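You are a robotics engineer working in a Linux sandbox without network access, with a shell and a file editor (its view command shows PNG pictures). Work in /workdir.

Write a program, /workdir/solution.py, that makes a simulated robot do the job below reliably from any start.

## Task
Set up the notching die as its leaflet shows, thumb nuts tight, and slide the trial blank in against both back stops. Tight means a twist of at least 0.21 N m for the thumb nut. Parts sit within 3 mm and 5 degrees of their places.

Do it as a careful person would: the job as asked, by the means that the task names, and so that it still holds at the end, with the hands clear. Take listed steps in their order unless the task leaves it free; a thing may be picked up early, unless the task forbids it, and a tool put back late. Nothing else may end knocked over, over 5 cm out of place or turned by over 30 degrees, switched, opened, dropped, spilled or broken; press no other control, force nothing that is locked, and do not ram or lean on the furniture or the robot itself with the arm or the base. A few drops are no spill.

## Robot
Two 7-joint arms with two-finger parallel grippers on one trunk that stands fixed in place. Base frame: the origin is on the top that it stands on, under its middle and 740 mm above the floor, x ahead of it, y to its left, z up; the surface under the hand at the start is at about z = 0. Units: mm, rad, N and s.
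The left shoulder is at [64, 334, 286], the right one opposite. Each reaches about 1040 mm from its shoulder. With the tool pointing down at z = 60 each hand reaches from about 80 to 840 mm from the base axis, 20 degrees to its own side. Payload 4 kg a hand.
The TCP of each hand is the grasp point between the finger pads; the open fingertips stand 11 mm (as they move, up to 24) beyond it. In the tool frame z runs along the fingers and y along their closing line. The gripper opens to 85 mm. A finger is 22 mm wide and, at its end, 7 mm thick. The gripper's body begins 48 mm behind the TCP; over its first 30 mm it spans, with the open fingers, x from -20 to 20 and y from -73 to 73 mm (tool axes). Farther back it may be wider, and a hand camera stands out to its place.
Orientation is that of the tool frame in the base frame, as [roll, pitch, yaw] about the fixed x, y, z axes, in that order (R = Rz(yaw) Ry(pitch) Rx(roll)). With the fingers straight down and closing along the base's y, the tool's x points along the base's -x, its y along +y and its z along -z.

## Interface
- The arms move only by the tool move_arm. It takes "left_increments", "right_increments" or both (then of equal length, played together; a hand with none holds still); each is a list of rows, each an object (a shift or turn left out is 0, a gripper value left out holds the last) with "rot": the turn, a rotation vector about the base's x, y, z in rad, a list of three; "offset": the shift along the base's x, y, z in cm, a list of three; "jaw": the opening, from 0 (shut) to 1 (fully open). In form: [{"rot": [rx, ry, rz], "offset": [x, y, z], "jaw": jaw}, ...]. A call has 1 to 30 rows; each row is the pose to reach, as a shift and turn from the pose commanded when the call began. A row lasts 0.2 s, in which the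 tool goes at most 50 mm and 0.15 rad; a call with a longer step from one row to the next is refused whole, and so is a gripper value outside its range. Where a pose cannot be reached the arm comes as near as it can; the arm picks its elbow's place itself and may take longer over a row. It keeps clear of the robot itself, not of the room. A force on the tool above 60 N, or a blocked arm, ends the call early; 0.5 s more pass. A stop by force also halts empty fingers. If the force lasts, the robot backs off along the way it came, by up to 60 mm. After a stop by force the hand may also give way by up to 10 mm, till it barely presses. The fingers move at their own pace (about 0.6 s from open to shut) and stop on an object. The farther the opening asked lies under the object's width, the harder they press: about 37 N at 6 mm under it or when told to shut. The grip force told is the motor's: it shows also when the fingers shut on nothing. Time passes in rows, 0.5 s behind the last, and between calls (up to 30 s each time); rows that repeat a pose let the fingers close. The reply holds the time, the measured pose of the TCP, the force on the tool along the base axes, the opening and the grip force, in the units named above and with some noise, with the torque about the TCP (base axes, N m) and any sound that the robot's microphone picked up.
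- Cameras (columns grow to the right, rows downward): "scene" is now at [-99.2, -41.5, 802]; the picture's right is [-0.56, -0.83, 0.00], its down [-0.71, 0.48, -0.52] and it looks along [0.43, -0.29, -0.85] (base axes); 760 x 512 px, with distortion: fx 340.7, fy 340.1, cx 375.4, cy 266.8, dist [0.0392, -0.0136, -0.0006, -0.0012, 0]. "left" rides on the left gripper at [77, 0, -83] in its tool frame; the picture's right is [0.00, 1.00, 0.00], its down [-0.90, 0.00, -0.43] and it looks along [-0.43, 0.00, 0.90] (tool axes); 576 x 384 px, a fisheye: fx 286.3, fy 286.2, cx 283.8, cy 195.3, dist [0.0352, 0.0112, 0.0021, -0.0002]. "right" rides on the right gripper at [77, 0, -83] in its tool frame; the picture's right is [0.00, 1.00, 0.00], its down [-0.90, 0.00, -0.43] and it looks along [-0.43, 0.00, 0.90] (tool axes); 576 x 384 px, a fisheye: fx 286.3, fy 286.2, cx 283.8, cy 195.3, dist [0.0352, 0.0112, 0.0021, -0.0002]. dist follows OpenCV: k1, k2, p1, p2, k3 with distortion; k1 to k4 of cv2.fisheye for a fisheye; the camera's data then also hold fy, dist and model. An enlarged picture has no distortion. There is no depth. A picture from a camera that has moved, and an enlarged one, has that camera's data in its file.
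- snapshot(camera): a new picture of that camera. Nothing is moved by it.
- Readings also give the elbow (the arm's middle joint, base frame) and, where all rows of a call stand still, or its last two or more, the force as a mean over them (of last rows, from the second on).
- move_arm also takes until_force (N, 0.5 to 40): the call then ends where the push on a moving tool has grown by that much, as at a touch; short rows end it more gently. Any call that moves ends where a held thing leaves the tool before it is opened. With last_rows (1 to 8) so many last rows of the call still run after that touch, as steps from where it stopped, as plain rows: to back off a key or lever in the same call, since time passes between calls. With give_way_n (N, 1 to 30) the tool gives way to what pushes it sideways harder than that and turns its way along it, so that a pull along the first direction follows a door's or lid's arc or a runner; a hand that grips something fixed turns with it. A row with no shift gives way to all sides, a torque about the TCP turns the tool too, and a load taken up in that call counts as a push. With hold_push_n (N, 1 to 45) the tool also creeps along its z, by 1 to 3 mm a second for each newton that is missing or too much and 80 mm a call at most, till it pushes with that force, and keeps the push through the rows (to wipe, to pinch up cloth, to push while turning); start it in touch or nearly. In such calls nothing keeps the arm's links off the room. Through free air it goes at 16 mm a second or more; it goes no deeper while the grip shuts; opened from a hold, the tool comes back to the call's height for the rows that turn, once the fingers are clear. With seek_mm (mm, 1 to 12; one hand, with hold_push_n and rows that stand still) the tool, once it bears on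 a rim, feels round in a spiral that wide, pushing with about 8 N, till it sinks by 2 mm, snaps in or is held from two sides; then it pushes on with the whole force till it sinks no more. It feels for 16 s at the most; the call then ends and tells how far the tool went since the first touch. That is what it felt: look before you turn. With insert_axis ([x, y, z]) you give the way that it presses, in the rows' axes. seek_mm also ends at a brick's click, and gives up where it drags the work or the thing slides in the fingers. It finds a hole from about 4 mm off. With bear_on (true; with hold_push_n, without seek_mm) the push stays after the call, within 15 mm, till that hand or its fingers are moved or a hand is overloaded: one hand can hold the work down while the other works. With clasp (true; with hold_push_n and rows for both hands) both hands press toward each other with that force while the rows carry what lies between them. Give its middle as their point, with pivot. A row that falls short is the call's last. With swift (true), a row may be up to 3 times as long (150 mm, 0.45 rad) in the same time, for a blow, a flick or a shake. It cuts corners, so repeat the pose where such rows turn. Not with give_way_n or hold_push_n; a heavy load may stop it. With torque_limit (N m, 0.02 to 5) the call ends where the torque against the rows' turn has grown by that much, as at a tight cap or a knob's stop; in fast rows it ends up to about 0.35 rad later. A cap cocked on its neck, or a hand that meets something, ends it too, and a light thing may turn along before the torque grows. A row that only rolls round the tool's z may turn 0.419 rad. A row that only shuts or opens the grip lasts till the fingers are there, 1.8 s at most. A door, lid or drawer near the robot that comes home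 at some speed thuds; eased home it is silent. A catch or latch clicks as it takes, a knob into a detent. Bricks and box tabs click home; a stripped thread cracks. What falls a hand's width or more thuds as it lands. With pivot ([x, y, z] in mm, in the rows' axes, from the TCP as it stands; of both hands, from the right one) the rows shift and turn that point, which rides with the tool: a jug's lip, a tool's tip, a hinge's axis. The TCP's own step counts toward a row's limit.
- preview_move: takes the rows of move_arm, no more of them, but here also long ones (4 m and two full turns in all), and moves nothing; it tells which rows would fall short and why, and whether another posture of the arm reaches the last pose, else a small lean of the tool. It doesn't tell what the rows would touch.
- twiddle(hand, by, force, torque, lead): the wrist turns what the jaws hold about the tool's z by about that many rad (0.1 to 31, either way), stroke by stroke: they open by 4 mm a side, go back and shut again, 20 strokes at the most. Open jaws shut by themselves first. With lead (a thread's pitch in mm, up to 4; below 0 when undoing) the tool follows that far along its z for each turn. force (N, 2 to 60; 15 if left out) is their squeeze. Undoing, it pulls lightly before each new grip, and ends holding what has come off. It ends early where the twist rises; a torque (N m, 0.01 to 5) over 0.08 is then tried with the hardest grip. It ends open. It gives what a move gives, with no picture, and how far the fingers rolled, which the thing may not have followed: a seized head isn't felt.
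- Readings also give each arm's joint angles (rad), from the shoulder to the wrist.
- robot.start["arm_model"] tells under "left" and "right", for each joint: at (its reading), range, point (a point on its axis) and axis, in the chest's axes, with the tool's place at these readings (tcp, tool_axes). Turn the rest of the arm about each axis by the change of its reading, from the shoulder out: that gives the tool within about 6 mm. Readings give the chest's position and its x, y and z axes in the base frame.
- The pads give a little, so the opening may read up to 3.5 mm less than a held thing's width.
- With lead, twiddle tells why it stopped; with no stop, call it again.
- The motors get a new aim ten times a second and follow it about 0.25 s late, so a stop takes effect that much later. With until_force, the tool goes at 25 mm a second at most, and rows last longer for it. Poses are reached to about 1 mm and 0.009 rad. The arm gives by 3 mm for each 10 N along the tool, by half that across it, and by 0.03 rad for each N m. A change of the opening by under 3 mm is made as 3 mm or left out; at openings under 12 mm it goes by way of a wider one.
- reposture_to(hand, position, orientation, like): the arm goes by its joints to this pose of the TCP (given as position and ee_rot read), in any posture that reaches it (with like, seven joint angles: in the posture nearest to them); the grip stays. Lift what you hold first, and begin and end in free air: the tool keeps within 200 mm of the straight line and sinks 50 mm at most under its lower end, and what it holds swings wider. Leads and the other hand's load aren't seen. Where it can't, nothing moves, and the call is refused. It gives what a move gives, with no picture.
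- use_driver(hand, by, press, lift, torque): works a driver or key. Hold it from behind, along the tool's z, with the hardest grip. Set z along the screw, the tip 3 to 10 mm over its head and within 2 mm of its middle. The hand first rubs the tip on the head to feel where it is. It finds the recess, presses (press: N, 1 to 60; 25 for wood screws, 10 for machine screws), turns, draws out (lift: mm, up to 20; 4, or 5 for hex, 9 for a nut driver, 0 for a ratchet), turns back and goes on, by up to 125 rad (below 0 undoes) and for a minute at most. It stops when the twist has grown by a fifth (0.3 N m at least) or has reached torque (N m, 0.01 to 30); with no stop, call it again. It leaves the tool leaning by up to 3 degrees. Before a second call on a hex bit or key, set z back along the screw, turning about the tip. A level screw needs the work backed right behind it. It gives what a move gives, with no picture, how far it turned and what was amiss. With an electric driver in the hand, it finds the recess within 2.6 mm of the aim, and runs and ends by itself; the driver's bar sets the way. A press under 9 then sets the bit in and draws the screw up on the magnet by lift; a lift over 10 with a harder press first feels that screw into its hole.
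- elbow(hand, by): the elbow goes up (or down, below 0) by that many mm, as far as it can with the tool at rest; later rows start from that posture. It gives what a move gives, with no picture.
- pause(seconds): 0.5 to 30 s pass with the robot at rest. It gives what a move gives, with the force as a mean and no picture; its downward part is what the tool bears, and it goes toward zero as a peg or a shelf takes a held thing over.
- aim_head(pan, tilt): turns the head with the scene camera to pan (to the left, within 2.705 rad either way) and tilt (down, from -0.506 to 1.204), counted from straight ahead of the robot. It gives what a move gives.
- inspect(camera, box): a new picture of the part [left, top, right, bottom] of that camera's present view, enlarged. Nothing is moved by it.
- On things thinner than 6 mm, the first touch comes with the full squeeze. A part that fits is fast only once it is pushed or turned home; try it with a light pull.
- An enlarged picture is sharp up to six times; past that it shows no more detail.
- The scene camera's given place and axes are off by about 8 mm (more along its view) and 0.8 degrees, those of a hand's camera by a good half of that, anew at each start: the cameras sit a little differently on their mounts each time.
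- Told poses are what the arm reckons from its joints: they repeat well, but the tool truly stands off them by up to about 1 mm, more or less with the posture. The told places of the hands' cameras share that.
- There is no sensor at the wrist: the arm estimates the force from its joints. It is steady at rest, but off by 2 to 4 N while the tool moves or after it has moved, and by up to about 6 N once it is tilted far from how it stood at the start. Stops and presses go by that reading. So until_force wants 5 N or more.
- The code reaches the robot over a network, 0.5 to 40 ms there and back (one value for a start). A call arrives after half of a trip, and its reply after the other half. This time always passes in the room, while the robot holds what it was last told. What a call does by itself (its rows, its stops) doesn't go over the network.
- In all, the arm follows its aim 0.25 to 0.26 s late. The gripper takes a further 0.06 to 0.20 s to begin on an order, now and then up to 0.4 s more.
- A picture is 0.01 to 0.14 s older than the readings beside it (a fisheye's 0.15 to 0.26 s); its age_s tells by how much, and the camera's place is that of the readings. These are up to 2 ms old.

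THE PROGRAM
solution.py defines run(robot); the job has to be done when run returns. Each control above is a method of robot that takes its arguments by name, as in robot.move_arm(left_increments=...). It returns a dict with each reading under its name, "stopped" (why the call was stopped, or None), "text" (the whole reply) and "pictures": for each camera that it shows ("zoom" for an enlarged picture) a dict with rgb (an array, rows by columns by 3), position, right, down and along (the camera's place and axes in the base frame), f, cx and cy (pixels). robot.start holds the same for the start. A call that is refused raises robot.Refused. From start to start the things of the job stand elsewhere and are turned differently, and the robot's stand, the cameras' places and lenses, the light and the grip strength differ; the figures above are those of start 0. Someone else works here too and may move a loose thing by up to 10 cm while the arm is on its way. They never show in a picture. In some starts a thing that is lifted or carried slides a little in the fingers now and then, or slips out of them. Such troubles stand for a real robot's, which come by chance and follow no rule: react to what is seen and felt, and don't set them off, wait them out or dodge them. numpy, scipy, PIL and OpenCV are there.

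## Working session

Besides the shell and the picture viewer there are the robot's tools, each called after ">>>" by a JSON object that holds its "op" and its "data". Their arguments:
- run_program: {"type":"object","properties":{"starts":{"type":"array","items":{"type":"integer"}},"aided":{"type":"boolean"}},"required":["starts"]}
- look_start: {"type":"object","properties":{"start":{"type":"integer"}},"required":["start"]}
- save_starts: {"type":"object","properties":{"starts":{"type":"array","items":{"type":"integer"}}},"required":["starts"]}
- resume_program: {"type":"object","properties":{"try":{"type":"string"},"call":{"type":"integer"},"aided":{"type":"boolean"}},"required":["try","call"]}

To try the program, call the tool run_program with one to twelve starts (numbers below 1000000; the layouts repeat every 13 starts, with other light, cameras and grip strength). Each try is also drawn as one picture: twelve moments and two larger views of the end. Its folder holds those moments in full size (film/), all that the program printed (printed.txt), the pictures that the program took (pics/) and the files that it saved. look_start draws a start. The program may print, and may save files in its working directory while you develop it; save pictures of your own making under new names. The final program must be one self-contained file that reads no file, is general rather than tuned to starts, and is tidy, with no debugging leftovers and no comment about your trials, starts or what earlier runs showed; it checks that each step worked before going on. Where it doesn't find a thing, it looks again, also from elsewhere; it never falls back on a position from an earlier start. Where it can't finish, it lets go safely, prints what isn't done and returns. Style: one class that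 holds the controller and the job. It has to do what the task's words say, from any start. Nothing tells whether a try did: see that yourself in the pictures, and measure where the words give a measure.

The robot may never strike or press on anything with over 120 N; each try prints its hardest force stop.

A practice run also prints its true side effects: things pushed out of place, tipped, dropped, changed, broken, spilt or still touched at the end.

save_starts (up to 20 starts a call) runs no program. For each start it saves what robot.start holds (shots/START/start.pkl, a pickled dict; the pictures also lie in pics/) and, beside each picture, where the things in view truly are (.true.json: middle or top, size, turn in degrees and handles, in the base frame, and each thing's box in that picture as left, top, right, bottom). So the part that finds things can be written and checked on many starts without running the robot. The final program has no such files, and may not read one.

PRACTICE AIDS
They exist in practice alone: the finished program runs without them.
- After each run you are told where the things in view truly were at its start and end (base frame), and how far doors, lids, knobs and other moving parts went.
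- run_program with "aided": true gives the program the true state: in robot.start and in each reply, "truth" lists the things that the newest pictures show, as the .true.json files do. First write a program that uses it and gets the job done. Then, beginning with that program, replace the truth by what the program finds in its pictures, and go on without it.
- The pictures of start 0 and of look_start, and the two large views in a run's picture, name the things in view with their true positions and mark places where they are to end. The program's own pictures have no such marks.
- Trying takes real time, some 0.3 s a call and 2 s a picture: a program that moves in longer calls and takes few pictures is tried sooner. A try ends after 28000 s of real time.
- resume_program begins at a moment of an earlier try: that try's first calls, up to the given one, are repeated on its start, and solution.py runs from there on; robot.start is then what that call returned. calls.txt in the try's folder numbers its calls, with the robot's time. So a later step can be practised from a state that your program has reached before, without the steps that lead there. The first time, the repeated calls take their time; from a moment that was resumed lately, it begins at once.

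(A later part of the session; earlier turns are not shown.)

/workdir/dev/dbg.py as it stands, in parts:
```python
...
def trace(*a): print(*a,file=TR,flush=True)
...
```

>>> {"op": "run_program", "data": {"starts": [1001,1002,1004,1005,1008,1009,1012,1010], "aided": true}}

```text
start 1001: the program ran to its end; ended at 2856 s after 952 calls; force stops 0; side effects: none; picture: runs/027_start1001/film.png
truly, at the start (base frame, mm): die insert middle [57.0, -241.0, 7.0], turned -126.0 degrees; die insert middle [145.0, -406.0, 7.0], turned 179.0 degrees; die insert middle [198.0, -974.0, 7.0], turned 176.0 degrees; die insert middle [437.0, -870.0, 7.0], turned -43.0 degrees; back stop middle [285.0, -801.0, 15.0], turned 131.0 degrees; side gauge middle [554.0, -100.0, 4.0], turned 147.0 degrees; stripper bar middle [520.0, -261.0, 5.0], turned -90.0 degrees; side gauge middle [160.0, -742.0, 4.0], turned -83.0 degrees; stripper bar middle [351.0, -764.0, 5.0], turned 0.0 degrees; trial blank middle [322.0, -246.0, 40.0], turned -115.0 degrees; thumb nut middle [169.0, -623.0, 8.0], turned 99.0 degrees; thumb nut middle [452.0, -697.0, 8.0], turned -48.0 degrees; hairpin strap middle [439.0, -45.0, 6.0], turned -90.0 degrees; hairpin strap middle [371.0, -45.0, 6.0], turned -90.0 degrees; clamp washer middle [301.0, -72.0, 15.0], turned -90.0 degrees; blank stand middle [336.0, -252.0, 20.0], turned -115.0 degrees
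truly, at the end (base frame, mm): die insert middle [389.0, -435.0, 57.0], turned 91.0 degrees; die insert middle [275.0, -435.0, 57.0], turned 92.0 degrees; die insert middle [388.0, -625.0, 57.0], turned -90.0 degrees; die insert middle [274.0, -625.0, 57.0], turned -90.0 degrees; back stop middle [399.0, -490.0, 66.0], turned 11.0 degrees; side gauge middle [331.0, -423.0, 68.0], turned -90.0 degrees; stripper bar middle [331.0, -434.0, 77.0], turned 90.0 degrees; back stop middle [398.0, -570.0, 66.0], turned 67.0 degrees; side gauge middle [331.0, -637.0, 68.0], turned -90.0 degrees; stripper bar middle [331.0, -627.0, 77.0], turned -90.0 degrees; trial blank middle [322.0, -246.0, 40.0], turned -115.0 degrees; thumb nut middle [331.0, -637.0, 97.0], turned 73.0 degrees; piercing die middle [256.0, 495.0, 15.0], turned -90.0 degrees
Trying again, since the insert slipped.
Trying again, since the stop slipped.
Trying again, since the gauge slipped.
Trying again, since the stripper slipped.
Trying again, since the nut slipped.
Trying again, since the nut cannot be reached.
Trying again, since the nut cannot be reached.
Trying again, since the nut cannot be reached.
Trying again, since the nut cannot be reached.
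Stopped, since it did not work in many tries. Not done: setting the nuts, tightening the nuts, sliding the blank in.

start 1002: the program ran to its end; ended at 3018 s after 1064 calls; force stops 0; side effects: none; picture: runs/027_start1002/film.png
truly, at the start (base frame, mm): die insert middle [159.0, 205.0, 7.0], turned -98.0 degrees; die insert middle [292.0, 548.0, 7.0], turned 17.0 degrees; die insert middle [442.0, -167.0, 7.0], turned 43.0 degrees; die insert middle [430.0, 4.0, 7.0], turned 39.0 degrees; back stop middle [173.0, -43.0, 15.0], turned 85.0 degrees; side gauge middle [565.0, 535.0, 4.0], turned 167.0 degrees; stripper bar middle [423.0, 421.0, 5.0], turned 32.0 degrees; back stop middle [149.0, -210.0, 15.0], turned -100.0 degrees; side gauge middle [89.0, -142.0, 4.0], turned 74.0 degrees; stripper bar middle [182.0, 56.0, 5.0], turned 25.0 degrees; trial blank middle [253.0, 426.0, 40.0], turned -98.0 degrees; thumb nut middle [329.0, -45.0, 8.0], turned 106.0 degrees; thumb nut middle [276.0, -72.0, 8.0], turned 81.0 degrees; hairpin strap middle [439.0, 655.0, 6.0], turned -90.0 degrees; hairpin strap middle [371.0, 655.0, 6.0], turned -90.0 degrees; clamp washer middle [301.0, 628.0, 15.0], turned -90.0 degrees
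truly, at the end (base frame, mm): die insert middle [388.0, 265.0, 57.0], turned 90.0 degrees; die insert middle [388.0, 75.0, 57.0], turned -90.0 degrees; die insert middle [274.0, 265.0, 57.0], turned 90.0 degrees; die insert middle [274.0, 75.0, 57.0], turned -90.0 degrees; back stop middle [398.0, 130.0, 66.0], turned 84.0 degrees; side gauge middle [331.0, 276.0, 68.0], turned -90.0 degrees; stripper bar middle [331.0, 266.0, 77.0], turned 90.0 degrees; back stop middle [398.0, 210.0, 66.0], turned 121.0 degrees; side gauge middle [331.0, 63.0, 68.0], turned 90.0 degrees; stripper bar middle [331.0, 73.0, 77.0], turned -90.0 degrees; trial blank middle [253.0, 426.0, 40.0], turned -98.0 degrees; thumb nut middle [103.0, 108.0, 8.0], turned 177.0 degrees; thumb nut middle [331.0, 64.0, 97.0], turned -133.0 degrees; folded work shirt middle [250.0, -602.0, 29.0], turned -89.0 degrees; clamp nut middle [236.0, 685.0, 9.0], turned 90.0 degrees; clamp nut middle [236.0, 625.0, 9.0], turned 90.0 degrees
Trying again, since the insert slipped.
Trying again, since the insert slipped.
Trying again, since the stop slipped.
Trying again, since the gauge slipped.
Trying again, since the gauge slipped.
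Trying again, since the stripper slipped.
Trying again, since the nut slipped.
Trying again, since the nut slipped.
Stopped, since it did not work in many tries. Not done: setting the nuts, tightening the nuts, sliding the blank in.

start 1004: the program ran to its end; ended at 1427 s after 634 calls; force stops 0; side effects: nd gauge1 was dropped, not set down; nd insert3 was dropped, not set down; nd stripper0 was dropped, not set down; picture: runs/027_start1004/film.png
truly, at the start (base frame, mm): die insert middle [121.0, -219.0, 7.0], turned -142.0 degrees; die insert middle [152.0, -376.0, 7.0], turned -33.0 degrees; die insert middle [116.0, -483.0, 7.0], turned 138.0 degrees; die insert middle [64.0, -762.0, 7.0], turned 167.0 degrees; back stop middle [282.0, -820.0, 15.0], turned -77.0 degrees; side gauge middle [538.0, -235.0, 4.0], turned 155.0 degrees; stripper bar middle [407.0, -341.0, 5.0], turned 162.0 degrees; side gauge middle [431.0, -746.0, 4.0], turned -168.0 degrees; stripper bar middle [353.0, -843.0, 5.0], turned -1.0 degrees; trial blank middle [275.0, -300.0, 40.0], turned -75.0 degrees; thumb nut middle [189.0, -742.0, 8.0], turned 58.0 degrees; thumb nut middle [135.0, -825.0, 8.0], turned 120.0 degrees; clamping leaflet middle [547.0, 170.0, 133.0], turned -90.0 degrees; hairpin strap middle [389.0, -95.0, 6.0], turned -90.0 degrees; hairpin strap middle [321.0, -95.0, 6.0], turned -90.0 degrees; clamp washer middle [251.0, -68.0, 15.0], turned -90.0 degrees
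truly, at the end (base frame, mm): die insert middle [338.0, -485.0, 57.0], turned 91.0 degrees; die insert middle [338.0, -675.0, 57.0], turned -90.0 degrees; die insert middle [224.0, -485.0, 57.0], turned 90.0 degrees; die insert middle [223.0, -675.0, 57.0], turned -87.0 degrees; back stop middle [349.0, -540.0, 66.0], turned 162.0 degrees; side gauge middle [281.0, -686.0, 68.0], turned 90.0 degrees; stripper bar middle [281.0, -677.0, 77.0], turned -90.0 degrees; back stop middle [348.0, -620.0, 66.0], turned -161.0 degrees; side gauge middle [281.0, -474.0, 68.0], turned -90.0 degrees; stripper bar middle [281.0, -484.0, 77.0], turned 90.0 degrees; trial blank middle [274.0, -296.0, 40.0], turned -73.0 degrees; thumb nut middle [281.0, -474.0, 97.0], turned 148.0 degrees; thumb nut middle [281.0, -687.0, 97.0], turned 1.0 degrees; piercing die middle [206.0, 445.0, 15.0], turned -90.0 degrees
Trying again, since the insert slipped.
Trying again, since the stop slipped.
Trying again, since the stop cannot be reached.
Trying again, since the right hand did not get through: the arm fell short.
Trying again, since the gauge slipped.
Trying again, since the stripper slipped.
Trying again, since the nut slipped.
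The die is set up and the blank is in.

start 1005: the program ran to its end; ended at 1817 s after 654 calls; force stops 0; side effects: none; picture: runs/027_start1005/film.png
truly, at the start (base frame, mm): die insert middle [232.0, 566.0, 7.0], turned 68.0 degrees; die insert middle [158.0, 300.0, 7.0], turned 177.0 degrees; die insert middle [199.0, 362.0, 7.0], turned -22.0 degrees; die insert middle [187.0, -96.0, 7.0], turned 82.0 degrees; back stop middle [243.0, 21.0, 15.0], turned -31.0 degrees; side gauge middle [617.0, 503.0, 4.0], turned 170.0 degrees; stripper bar middle [450.0, 360.0, 5.0], turned -146.0 degrees; back stop middle [236.0, -205.0, 15.0], turned 24.0 degrees; side gauge middle [105.0, 40.0, 4.0], turned -179.0 degrees; stripper bar middle [389.0, -93.0, 5.0], turned -155.0 degrees; trial blank middle [289.0, 446.0, 40.0], turned -101.0 degrees; thumb nut middle [231.0, 123.0, 8.0], turned -6.0 degrees; thumb nut middle [194.0, -6.0, 8.0], turned 37.0 degrees; hairpin strap middle [439.0, 655.0, 6.0], turned -90.0 degrees; hairpin strap middle [371.0, 655.0, 6.0], turned -90.0 degrees; clamp washer middle [301.0, 628.0, 15.0], turned -90.0 degrees
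truly, at the end (base frame, mm): die insert middle [274.0, 75.0, 57.0], turned -90.0 degrees; die insert middle [388.0, 266.0, 57.0], turned 90.0 degrees; die insert middle [388.0, 75.0, 57.0], turned -90.0 degrees; die insert middle [274.0, 265.0, 57.0], turned 90.0 degrees; back stop middle [399.0, 131.0, 66.0], turned -32.0 degrees; side gauge middle [331.0, 63.0, 68.0], turned 90.0 degrees; stripper bar middle [331.0, 266.0, 77.0], turned 90.0 degrees; back stop middle [398.0, 210.0, 66.0], turned 134.0 degrees; side gauge middle [331.0, 276.0, 68.0], turned 90.0 degrees; stripper bar middle [331.0, 74.0, 77.0], turned -90.0 degrees; trial blank middle [289.0, 446.0, 40.0], turned -101.0 degrees; thumb nut middle [331.0, 277.0, 97.0], turned 135.0 degrees; thumb nut middle [331.0, 64.0, 97.0], turned -142.0 degrees; folded work shirt middle [250.0, -602.0, 29.0], turned -89.0 degrees; clamp nut middle [236.0, 685.0, 9.0], turned 90.0 degrees; clamp nut middle [236.0, 625.0, 9.0], turned 90.0 degrees
Trying again, since the insert slipped.
Trying again, since the insert slipped.
Trying again, since the stop slipped.
Trying again, since the gauge slipped.
Trying again, since the stripper slipped.
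Trying again, since the stripper was not gripped.
Trying again, since the stripper cannot be reached.
Trying again, since the nut slipped.
The die is set up and the blank is in.

start 1008: the program ran to its end; ended at 2243 s after 766 calls; force stops 0; side effects: none; picture: runs/027_start1008/film.png
truly, at the start (base frame, mm): die insert middle [218.0, -514.0, 7.0], turned 58.0 degrees; die insert middle [48.0, -441.0, 7.0], turned -150.0 degrees; die insert middle [195.0, -627.0, 7.0], turned 74.0 degrees; die insert middle [149.0, -454.0, 7.0], turned 43.0 degrees; back stop middle [223.0, -787.0, 7.0], turned 97.0 degrees; side gauge middle [438.0, -156.0, 4.0], turned 81.0 degrees; stripper bar middle [534.0, -252.0, 5.0], turned 111.0 degrees; back stop middle [79.0, -822.0, 15.0], turned -4.0 degrees; side gauge middle [379.0, -969.0, 4.0], turned -158.0 degrees; stripper bar middle [459.0, -622.0, 5.0], turned -166.0 degrees; trial blank middle [250.0, -241.0, 40.0], turned -64.0 degrees; thumb nut middle [442.0, -746.0, 8.0], turned 52.0 degrees; thumb nut middle [242.0, -717.0, 8.0], turned -126.0 degrees; hairpin strap middle [439.0, -45.0, 6.0], turned -90.0 degrees; hairpin strap middle [371.0, -45.0, 6.0], turned -90.0 degrees; clamp washer middle [301.0, -18.0, 15.0], turned -90.0 degrees
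truly, at the end (base frame, mm): die insert middle [388.0, -435.0, 57.0], turned 90.0 degrees; die insert middle [388.0, -625.0, 57.0], turned -90.0 degrees; die insert middle [272.0, -625.0, 57.0], turned -80.0 degrees; die insert middle [274.0, -435.0, 57.0], turned 90.0 degrees; back stop middle [398.0, -570.0, 66.0], turned -102.0 degrees; side gauge middle [292.0, -613.0, 76.0], turned -170.0 degrees; stripper bar middle [534.0, -252.0, 5.0], turned 111.0 degrees; back stop middle [398.0, -490.0, 66.0], turned 117.0 degrees; side gauge middle [331.0, -423.0, 68.0], turned -90.0 degrees; stripper bar middle [459.0, -622.0, 5.0], turned -166.0 degrees; trial blank middle [250.0, -241.0, 40.0], turned -64.0 degrees; thumb nut middle [442.0, -746.0, 8.0], turned 52.0 degrees; thumb nut middle [242.0, -717.0, 8.0], turned -126.0 degrees; stop holder middle [272.0, -824.0, 9.0], turned -85.0 degrees; piercing die middle [256.0, 495.0, 15.0], turned -90.0 degrees
Trying again, since the insert slipped.
Trying again, since the insert cannot be reached.
Trying again, since the stop slipped.
Trying again, since the stop cannot be reached.
Trying again, since the right hand did not get through: the arm fell short.
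Trying again, since the gauge slipped.
Trying again, since the gauge does not go onto its seat.
Trying again, since the gauge does not go onto its seat.
Trying again, since the gauge does not go onto its seat.
Trying again, since the gauge does not go onto its seat.
Trying again, since the gauge cannot be reached.
Stopped, since no gauge was found. Not done: setting the gauges, setting the strippers, setting the nuts, tightening the nuts, sliding the blank in.

start 1009: the program ran to its end; ended at 2334 s after 609 calls; force stops 0; side effects: none; picture: runs/027_start1009/film.png
truly, at the start (base frame, mm): die insert middle [171.0, 232.0, 7.0], turned 2.0 degrees; die insert middle [300.0, 370.0, 7.0], turned 166.0 degrees; die insert middle [108.0, -3.0, 7.0], turned 158.0 degrees; die insert middle [378.0, -282.0, 7.0], turned 57.0 degrees; back stop middle [278.0, -54.0, 7.0], turned -64.0 degrees; side gauge middle [441.0, 174.0, 4.0], turned -16.0 degrees; stripper bar middle [181.0, 457.0, 5.0], turned -148.0 degrees; back stop middle [330.0, -147.0, 15.0], turned 53.0 degrees; side gauge middle [105.0, -176.0, 4.0], turned 108.0 degrees; stripper bar middle [426.0, -149.0, 5.0], turned 58.0 degrees; trial blank middle [394.0, 456.0, 40.0], turned -73.0 degrees; thumb nut middle [203.0, 165.0, 8.0], turned 77.0 degrees; thumb nut middle [199.0, 80.0, 8.0], turned 30.0 degrees; blank stand middle [408.0, 460.0, 20.0], turned -73.0 degrees; die leaflet middle [630.0, 170.0, 133.0], turned -90.0 degrees; stop holder middle [250.0, -104.0, 9.0], turned -63.0 degrees
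truly, at the end (base frame, mm): die insert middle [274.0, 265.0, 57.0], turned 90.0 degrees; die insert middle [357.0, 74.0, 64.0], turned -31.0 degrees; die insert middle [274.0, 75.0, 57.0], turned -90.0 degrees; die insert middle [388.0, 265.0, 57.0], turned 91.0 degrees; back stop middle [278.0, -54.0, 7.0], turned -64.0 degrees; side gauge middle [441.0, 174.0, 4.0], turned -16.0 degrees; stripper bar middle [181.0, 457.0, 5.0], turned -148.0 degrees; back stop middle [330.0, -147.0, 15.0], turned 53.0 degrees; side gauge middle [105.0, -176.0, 4.0], turned 108.0 degrees; stripper bar middle [426.0, -149.0, 5.0], turned 58.0 degrees; trial blank middle [394.0, 456.0, 40.0], turned -73.0 degrees; thumb nut middle [203.0, 165.0, 8.0], turned 77.0 degrees; thumb nut middle [199.0, 80.0, 8.0], turned 30.0 degrees; folded work shirt middle [250.0, -602.0, 29.0], turned -89.0 degrees; clamp nut middle [236.0, 685.0, 9.0], turned 90.0 degrees; clamp nut middle [236.0, 625.0, 9.0], turned 90.0 degrees
Trying again, since the insert slipped.
Trying again, since the insert cannot be reached.
Trying again, since the insert cannot be reached.
Trying again, since the insert cannot be reached.
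Trying again, since the insert cannot be reached.
Trying again, since the insert cannot be reached.
Trying again, since the insert cannot be reached.
Stopped, since it did not work in many tries. Not done: setting the inserts, setting the stops, setting the gauges, setting the strippers, setting the nuts, tightening the nuts, sliding the blank in.

start 1012: the program ran to its end; ended at 3669 s after 1243 calls; force stops 0; side effects: none; picture: runs/027_start1012/film.png
truly, at the start (base frame, mm): die insert middle [460.0, -266.0, 7.0], turned 138.0 degrees; die insert middle [232.0, -48.0, 7.0], turned -6.0 degrees; die insert middle [216.0, -355.0, 7.0], turned -134.0 degrees; die insert middle [195.0, -646.0, 7.0], turned 43.0 degrees; back stop middle [225.0, -777.0, 20.0], turned -59.0 degrees; side gauge middle [599.0, -141.0, 4.0], turned 54.0 degrees; stripper bar middle [362.0, -141.0, 5.0], turned -3.0 degrees; back stop middle [317.0, -873.0, 15.0], turned 104.0 degrees; side gauge middle [421.0, -814.0, 4.0], turned 6.0 degrees; stripper bar middle [449.0, -475.0, 5.0], turned 17.0 degrees; trial blank middle [223.0, -192.0, 40.0], turned -126.0 degrees; thumb nut middle [357.0, -707.0, 8.0], turned 104.0 degrees; thumb nut middle [421.0, -600.0, 8.0], turned 101.0 degrees; stop holder middle [237.0, -796.0, 9.0], turned -59.0 degrees; hairpin strap middle [439.0, 55.0, 6.0], turned -90.0 degrees; hairpin strap middle [371.0, 55.0, 6.0], turned -90.0 degrees
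truly, at the end (base frame, mm): die insert middle [274.0, -525.0, 57.0], turned -90.0 degrees; die insert middle [274.0, -335.0, 57.0], turned 90.0 degrees; die insert middle [388.0, -335.0, 57.0], turned 90.0 degrees; die insert middle [389.0, -525.0, 57.0], turned -90.0 degrees; back stop middle [399.0, -470.0, 66.0], turned 31.0 degrees; side gauge middle [331.0, -536.0, 68.0], turned -90.0 degrees; stripper bar middle [331.0, -333.0, 77.0], turned 90.0 degrees; back stop middle [399.0, -390.0, 66.0], turned -114.0 degrees; side gauge middle [331.0, -323.0, 68.0], turned 90.0 degrees; stripper bar middle [332.0, -527.0, 77.0], turned -90.0 degrees; trial blank middle [223.0, -192.0, 40.0], turned -126.0 degrees; thumb nut middle [331.0, -536.0, 97.0], turned -47.0 degrees; thumb nut middle [331.0, -323.0, 97.0], turned 165.0 degrees; piercing die middle [256.0, 595.0, 15.0], turned -90.0 degrees; stop holder middle [237.0, -795.0, 9.0], turned -59.0 degrees
Trying again, since the insert slipped.
Trying again, since the stop slipped.
Trying again, since the stop slipped.
Trying again, since the gauge slipped.
Trying again, since the gauge cannot be reached.
Trying again, since the stripper slipped.
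Trying again, since the nut slipped.
Trying again, since the nut does not sit on its seat.
Trying again, since the nut cannot be reached.
The die is set up and the blank is in.

start 1010: the program ran to its end; ended at 3685 s after 1165 calls; force stops 3, the hardest at 71 N; side effects: none; picture: runs/027_start1010/film.png
truly, at the start (base frame, mm): die insert middle [175.0, 347.0, 7.0], turned 125.0 degrees; die insert middle [130.0, 503.0, 7.0], turned 114.0 degrees; die insert middle [124.0, 151.0, 7.0], turned 97.0 degrees; die insert middle [208.0, -249.0, 7.0], turned 133.0 degrees; back stop middle [192.0, -91.0, 15.0], turned -151.0 degrees; side gauge middle [551.0, 563.0, 4.0], turned 162.0 degrees; stripper bar middle [453.0, 443.0, 5.0], turned 15.0 degrees; back stop middle [410.0, -262.0, 15.0], turned 51.0 degrees; side gauge middle [489.0, 174.0, 4.0], turned 10.0 degrees; stripper bar middle [434.0, -103.0, 5.0], turned 14.0 degrees; trial blank middle [327.0, 454.0, 40.0], turned -100.0 degrees; thumb nut middle [153.0, 31.0, 8.0], turned -158.0 degrees; thumb nut middle [304.0, -58.0, 8.0], turned 88.0 degrees; blank stand middle [342.0, 452.0, 20.0], turned -100.0 degrees; stop holder middle [291.0, -165.0, 9.0], turned -90.0 degrees; die leaflet middle [630.0, 170.0, 133.0], turned -90.0 degrees
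truly, at the end (base frame, mm): die insert middle [274.0, 75.0, 57.0], turned -90.0 degrees; die insert middle [388.0, 265.0, 57.0], turned 90.0 degrees; die insert middle [274.0, 265.0, 57.0], turned 90.0 degrees; back stop middle [399.0, 210.0, 66.0], turned 119.0 degrees; side gauge middle [331.0, 63.0, 68.0], turned 90.0 degrees; stripper bar middle [331.0, 267.0, 77.0], turned 90.0 degrees; back stop middle [398.0, 130.0, 66.0], turned 26.0 degrees; side gauge middle [331.0, 277.0, 68.0], turned 90.0 degrees; stripper bar middle [331.0, 73.0, 77.0], turned -90.0 degrees; trial blank middle [327.0, 454.0, 40.0], turned -100.0 degrees; thumb nut middle [331.0, 64.0, 97.0], turned 112.0 degrees; thumb nut middle [200.0, -436.0, 14.0], turned 70.0 degrees; folded work shirt middle [250.0, -602.0, 29.0], turned -89.0 degrees; clamp nut middle [236.0, 685.0, 9.0], turned 90.0 degrees; clamp nut middle [236.0, 625.0, 9.0], turned 90.0 degrees; folded work shirt middle [257.0, -599.0, 9.0], turned -91.0 degrees
Trying again, since the insert slipped.
Trying again, since the insert cannot be reached.
Trying again, since the insert cannot be reached.
Trying again, since the insert cannot be reached.
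Trying again, since the insert cannot be reached.
Trying again, since the insert cannot be reached.
Trying again, since the insert cannot be reached.
Trying again, since the insert cannot be reached.
Trying again, since the insert cannot be reached.
Trying again, since the stop slipped.
Trying again, since the gauge slipped.
Trying again, since the left arm did not get through: stopped (left hand): the force on the tool passed its limit at 70 N (the readings are from after the stop); the commanded pose is now the measured one.
Trying again, since the left arm did not get through: stopped (left hand): the force on the tool passed its limit at 63 N (the readings are from after the stop); the commanded pose is now the measured one.
Trying again, since the left arm did not get through: stopped (left hand): the force on the tool passed its limit at 71 N (the readings are from after the stop); the commanded pose is now the measured one.
Trying again, since the gauge cannot be reached.
Trying again, since the gauge cannot be reached.
Trying again, since the gauge slipped.
Trying again, since the stripper slipped.
Trying again, since the nut slipped.
Trying again, since the nut slipped.
Stopped, since it did not work in many tries. Not done: setting the nuts, tightening the nuts, sliding the blank in.
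```

```bash
cd /workdir/dev; cat > inj.sh <<'E'
#!/bin/bash
# inj.sh RUN KIND [lines]: steps after an injected drop
awk -v k="INJECT $2" 'index($0,k){on=1} on{print} on&&/<< seated \(True/{c++; if(c>='${4:-1}')exit}' /workdir/runs/$1*/trace.txt | grep -E "^(>>|<<|   TRUTH)" | grep -vE "^>> (find|recover|put|seated|seek|set_aside)|<< pick True" | uniq | head -${3:-24} | cut -c1-170
E
chmod +x inj.sh; for r in 1001 1002 1010; do echo "== $r"; ./inj.sh 027_start$r nut 26 2; done
```

```text
== 1001
>> INJECT nut [ -5. -10.] 0.43
<< seated (False, '[-1.7, 105.7, 88.3] yaw -0.0 tilt 0.2')
<< seek []
<< find [([268.0, -469.0, 14.0], 0.78)]
   TRUTH [([331.0, -637.0, 97.0], 73.0, 0)]
>> bring_out nut [267.8, -469.4, 13.6] yaw -80.9 tilt 90.0
<< find [([268.0, -469.0, 14.0], 0.78)]
   TRUTH [([331.0, -637.0, 97.0], 73.0, 0)]
>> bring_out nut [267.8, -469.4, 13.6] yaw -80.9 tilt 90.0
<< FAIL bring_out the nut cannot be reached
<< seek ['[372.7, -308.1, 4.6] yaw 102.4 tilt 60.2 m0.88']
<< find [([373.0, -308.0, 5.0], 0.88)]
   TRUTH [([331.0, -637.0, 97.0], 73.0, 0)]
>> bring_out nut [372.7, -308.1, 4.6] yaw 102.4 tilt 60.2
>> drag nut [372.7, -308.1, 4.6] yaw 102.4 tilt 60.2 
<< seek ['[381.4, -373.6, 41.4] yaw 5.3 tilt 58.9 m0.88']
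<< find [([381.0, -374.0, 41.0], 0.88)]
   TRUTH [([331.0, -637.0, 97.0], 73.0, 0)]
>> bring_out nut [381.4, -373.6, 41.4] yaw 5.3 tilt 58.9
>> drag nut [381.4, -373.6, 41.4] yaw 5.3 tilt 58.9 
<< find [([381.0, -374.0, 41.0], 0.88)]
   TRUTH [([331.0, -637.0, 97.0], 73.0, 0)]
>> bring_out nut [381.4, -373.6, 41.4] yaw 5.3 tilt 58.9
<< find [([381.0, -374.0, 41.0], 0.88)]
   TRUTH [([331.0, -637.0, 97.0], 73.0, 0)]
>> bring_out nut [381.4, -373.6, 41.4] yaw 5.3 tilt 58.9
== 1002
>> INJECT nut [-14.  39.] -0.16
<< find [([276.0, -72.0, 0.0], 0.91), ([233.0, 196.0, 15.0], 0.83)]
   TRUTH [([232.0, 198.0, 8.0], 176.0, 180), ([276.0, -72.0, 8.0], 81.0, 0)]
>> pick nut [276.2, -72.1, 0.0] yaw 0.0 tilt 0.0 left cost 0.09 tilt 0
<< seated (True, '[0.1, -106.2, 88.5] yaw 150.0 tilt 0.0')
<< find [([233.0, 196.0, 15.0], 0.83)]
   TRUTH [([232.0, 198.0, 8.0], 176.0, 180), ([331.0, 64.0, 97.0], -133.0, 0)]
>> bring_out nut [232.6, 195.8, 15.0] yaw 180.0 tilt 180.0
<< find [([232.0, 197.0, 15.0], 0.92)]
   TRUTH [([232.0, 198.0, 8.0], 176.0, 180), ([331.0, 64.0, 97.0], -133.0, 0)]
>> bring_out nut [232.2, 196.7, 15.0] yaw 180.0 tilt 180.0
>> drag nut [232.2, 196.7, 15.0] yaw 180.0 tilt 180.0 
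<< find [([107.0, 161.0, 15.0], 0.77)]
   TRUTH [([107.0, 161.0, 8.0], 177.0, 180), ([331.0, 64.0, 97.0], -133.0, 0)]
>> bring_out nut [106.5, 161.2, 15.0] yaw 180.0 tilt 180.0
<< find [([105.0, 161.0, 0.0], 0.99)]
   TRUTH [([107.0, 161.0, 8.0], 177.0, 180), ([331.0, 64.0, 97.0], -133.0, 0)]
>> pick nut [105.4, 161.3, 0.0] yaw 0.0 tilt 0.0 left cost 1.04 tilt 28
<< pick False
<< find [([107.0, 159.0, 15.0], 0.96)]
   TRUTH [([107.0, 161.0, 8.0], 177.0, 180), ([331.0, 64.0, 97.0], -133.0, 0)]
>> bring_out nut [107.3, 159.4, 14.8] yaw 180.0 tilt 180.0
>> pick nut [107.3, 159.4, 14.8] yaw 180.0 tilt 180.0 left cost 8.95 tilt 50
<< FAIL pick the nut slipped
<< FAIL bring_out the nut slipped
<< find [([138.0, 156.0, 0.0], 0.93)]
== 1010
>> INJECT nut [  1. -24.] -0.18
<< find [([441.0, 604.0, 14.0], 0.62)]
   TRUTH [([331.0, 64.0, 97.0], 112.0, 0)]
>> bring_out nut [440.6, 604.3, 13.6] yaw -176.7 tilt 90.0
<< find [([441.0, 604.0, 14.0], 0.62)]
   TRUTH [([331.0, 64.0, 97.0], 112.0, 0)]
>> bring_out nut [440.6, 604.3, 13.6] yaw -176.7 tilt 90.0
>> drag nut [440.6, 604.3, 13.6] yaw -176.7 tilt 90.0 
<< find [([441.0, 604.0, 14.0], 0.62)]
   TRUTH [([331.0, 64.0, 97.0], 112.0, 0)]
>> bring_out nut [440.6, 604.3, 13.6] yaw -176.7 tilt 90.0
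<< find [([441.0, 604.0, 14.0], 0.62)]
   TRUTH [([331.0, 64.0, 97.0], 112.0, 0)]
>> bring_out nut [440.6, 604.3, 13.6] yaw -176.7 tilt 90.0
>> drag nut [440.6, 604.3, 13.6] yaw -176.7 tilt 90.0 
<< find [([441.0, 604.0, 14.0], 0.62)]
   TRUTH [([331.0, 64.0, 97.0], 112.0, 0)]
>> bring_out nut [440.6, 604.3, 13.6] yaw -176.7 tilt 90.0
<< find [([441.0, 604.0, 14.0], 0.62)]
   TRUTH [([331.0, 64.0, 97.0], 112.0, 0)]
>> bring_out nut [440.6, 604.3, 13.6] yaw -176.7 tilt 90.0
>> drag nut [440.6, 604.3, 13.6] yaw -176.7 tilt 90.0 
<< find [([441.0, 604.0, 14.0], 0.62)]
   TRUTH [([331.0, 64.0, 97.0], 112.0, 0)]
>> bring_out nut [440.6, 604.3, 13.6] yaw -176.7 tilt 90.0
<< find [([441.0, 604.0, 14.0], 0.62)]
```

```bash
cd /workdir; ls dev | head -100; wc -l dev/p[0-9]*.py; ls runs | tail -20
```

```text
a.txt
b.txt
bak19
bak22
bak23
bak24
bak26
base.py
build.py
col.py
dbg.py
e1.py
e10.py
e11.py
e12.py
e13.py
e14.py
e15.py
e16.py
e17.py
e18.py
e19.py
e2.py
e20.py
e3.py
e4.py
e5.py
e6.py
e7.py
e8.py
e9.py
ed.py
inj.sh
kin.py
l1.png
l2.png
l3.png
lay.py
m.png
m2.png
m3.png
mont.py
o0.png
o1.png
o10.png
o11.png
o12.png
o13.png
o14.png
o15.png
o16.png
o17.png
o2.png
o3.png
o4.png
o5.png
o6.png
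o7.png
o8.png
o9.png
old_p4_blank.txt
p1_geo.py
p2_vis.py
p2b_det.py
p2c_job.py
p3_cls.py
p4_blank.py
par.pkl
proto.py
rs.sh
sh.py
sheet.py
sheet0.png
sheet12.png
sheet4.png
sheet8.png
sol.py
st.py
t1.py
t10.py
t11.py
t12.py
t13.py
t14.py
t15.py
t16.py
t17.py
t18.py
t19.py
t2.py
t20.py
t21.py
t22.py
t23.py
t24.py
t25.py
t26.py
t27.py
t28.py
t29.py
   372 dev/p1_geo.py
   188 dev/p2_vis.py
   237 dev/p2b_det.py
   227 dev/p2c_job.py
   957 dev/p3_cls.py
   421 dev/p4_blank.py
  2402 total
025_start203
025_start204
025_start206
025_start207
026_start208
026_start211
026_start212
026_start213
026_start215
026_start216
026_start217
026_start219
027_start1001
027_start1002
027_start1004
027_start1005
027_start1008
027_start1009
027_start1010
027_start1012
```

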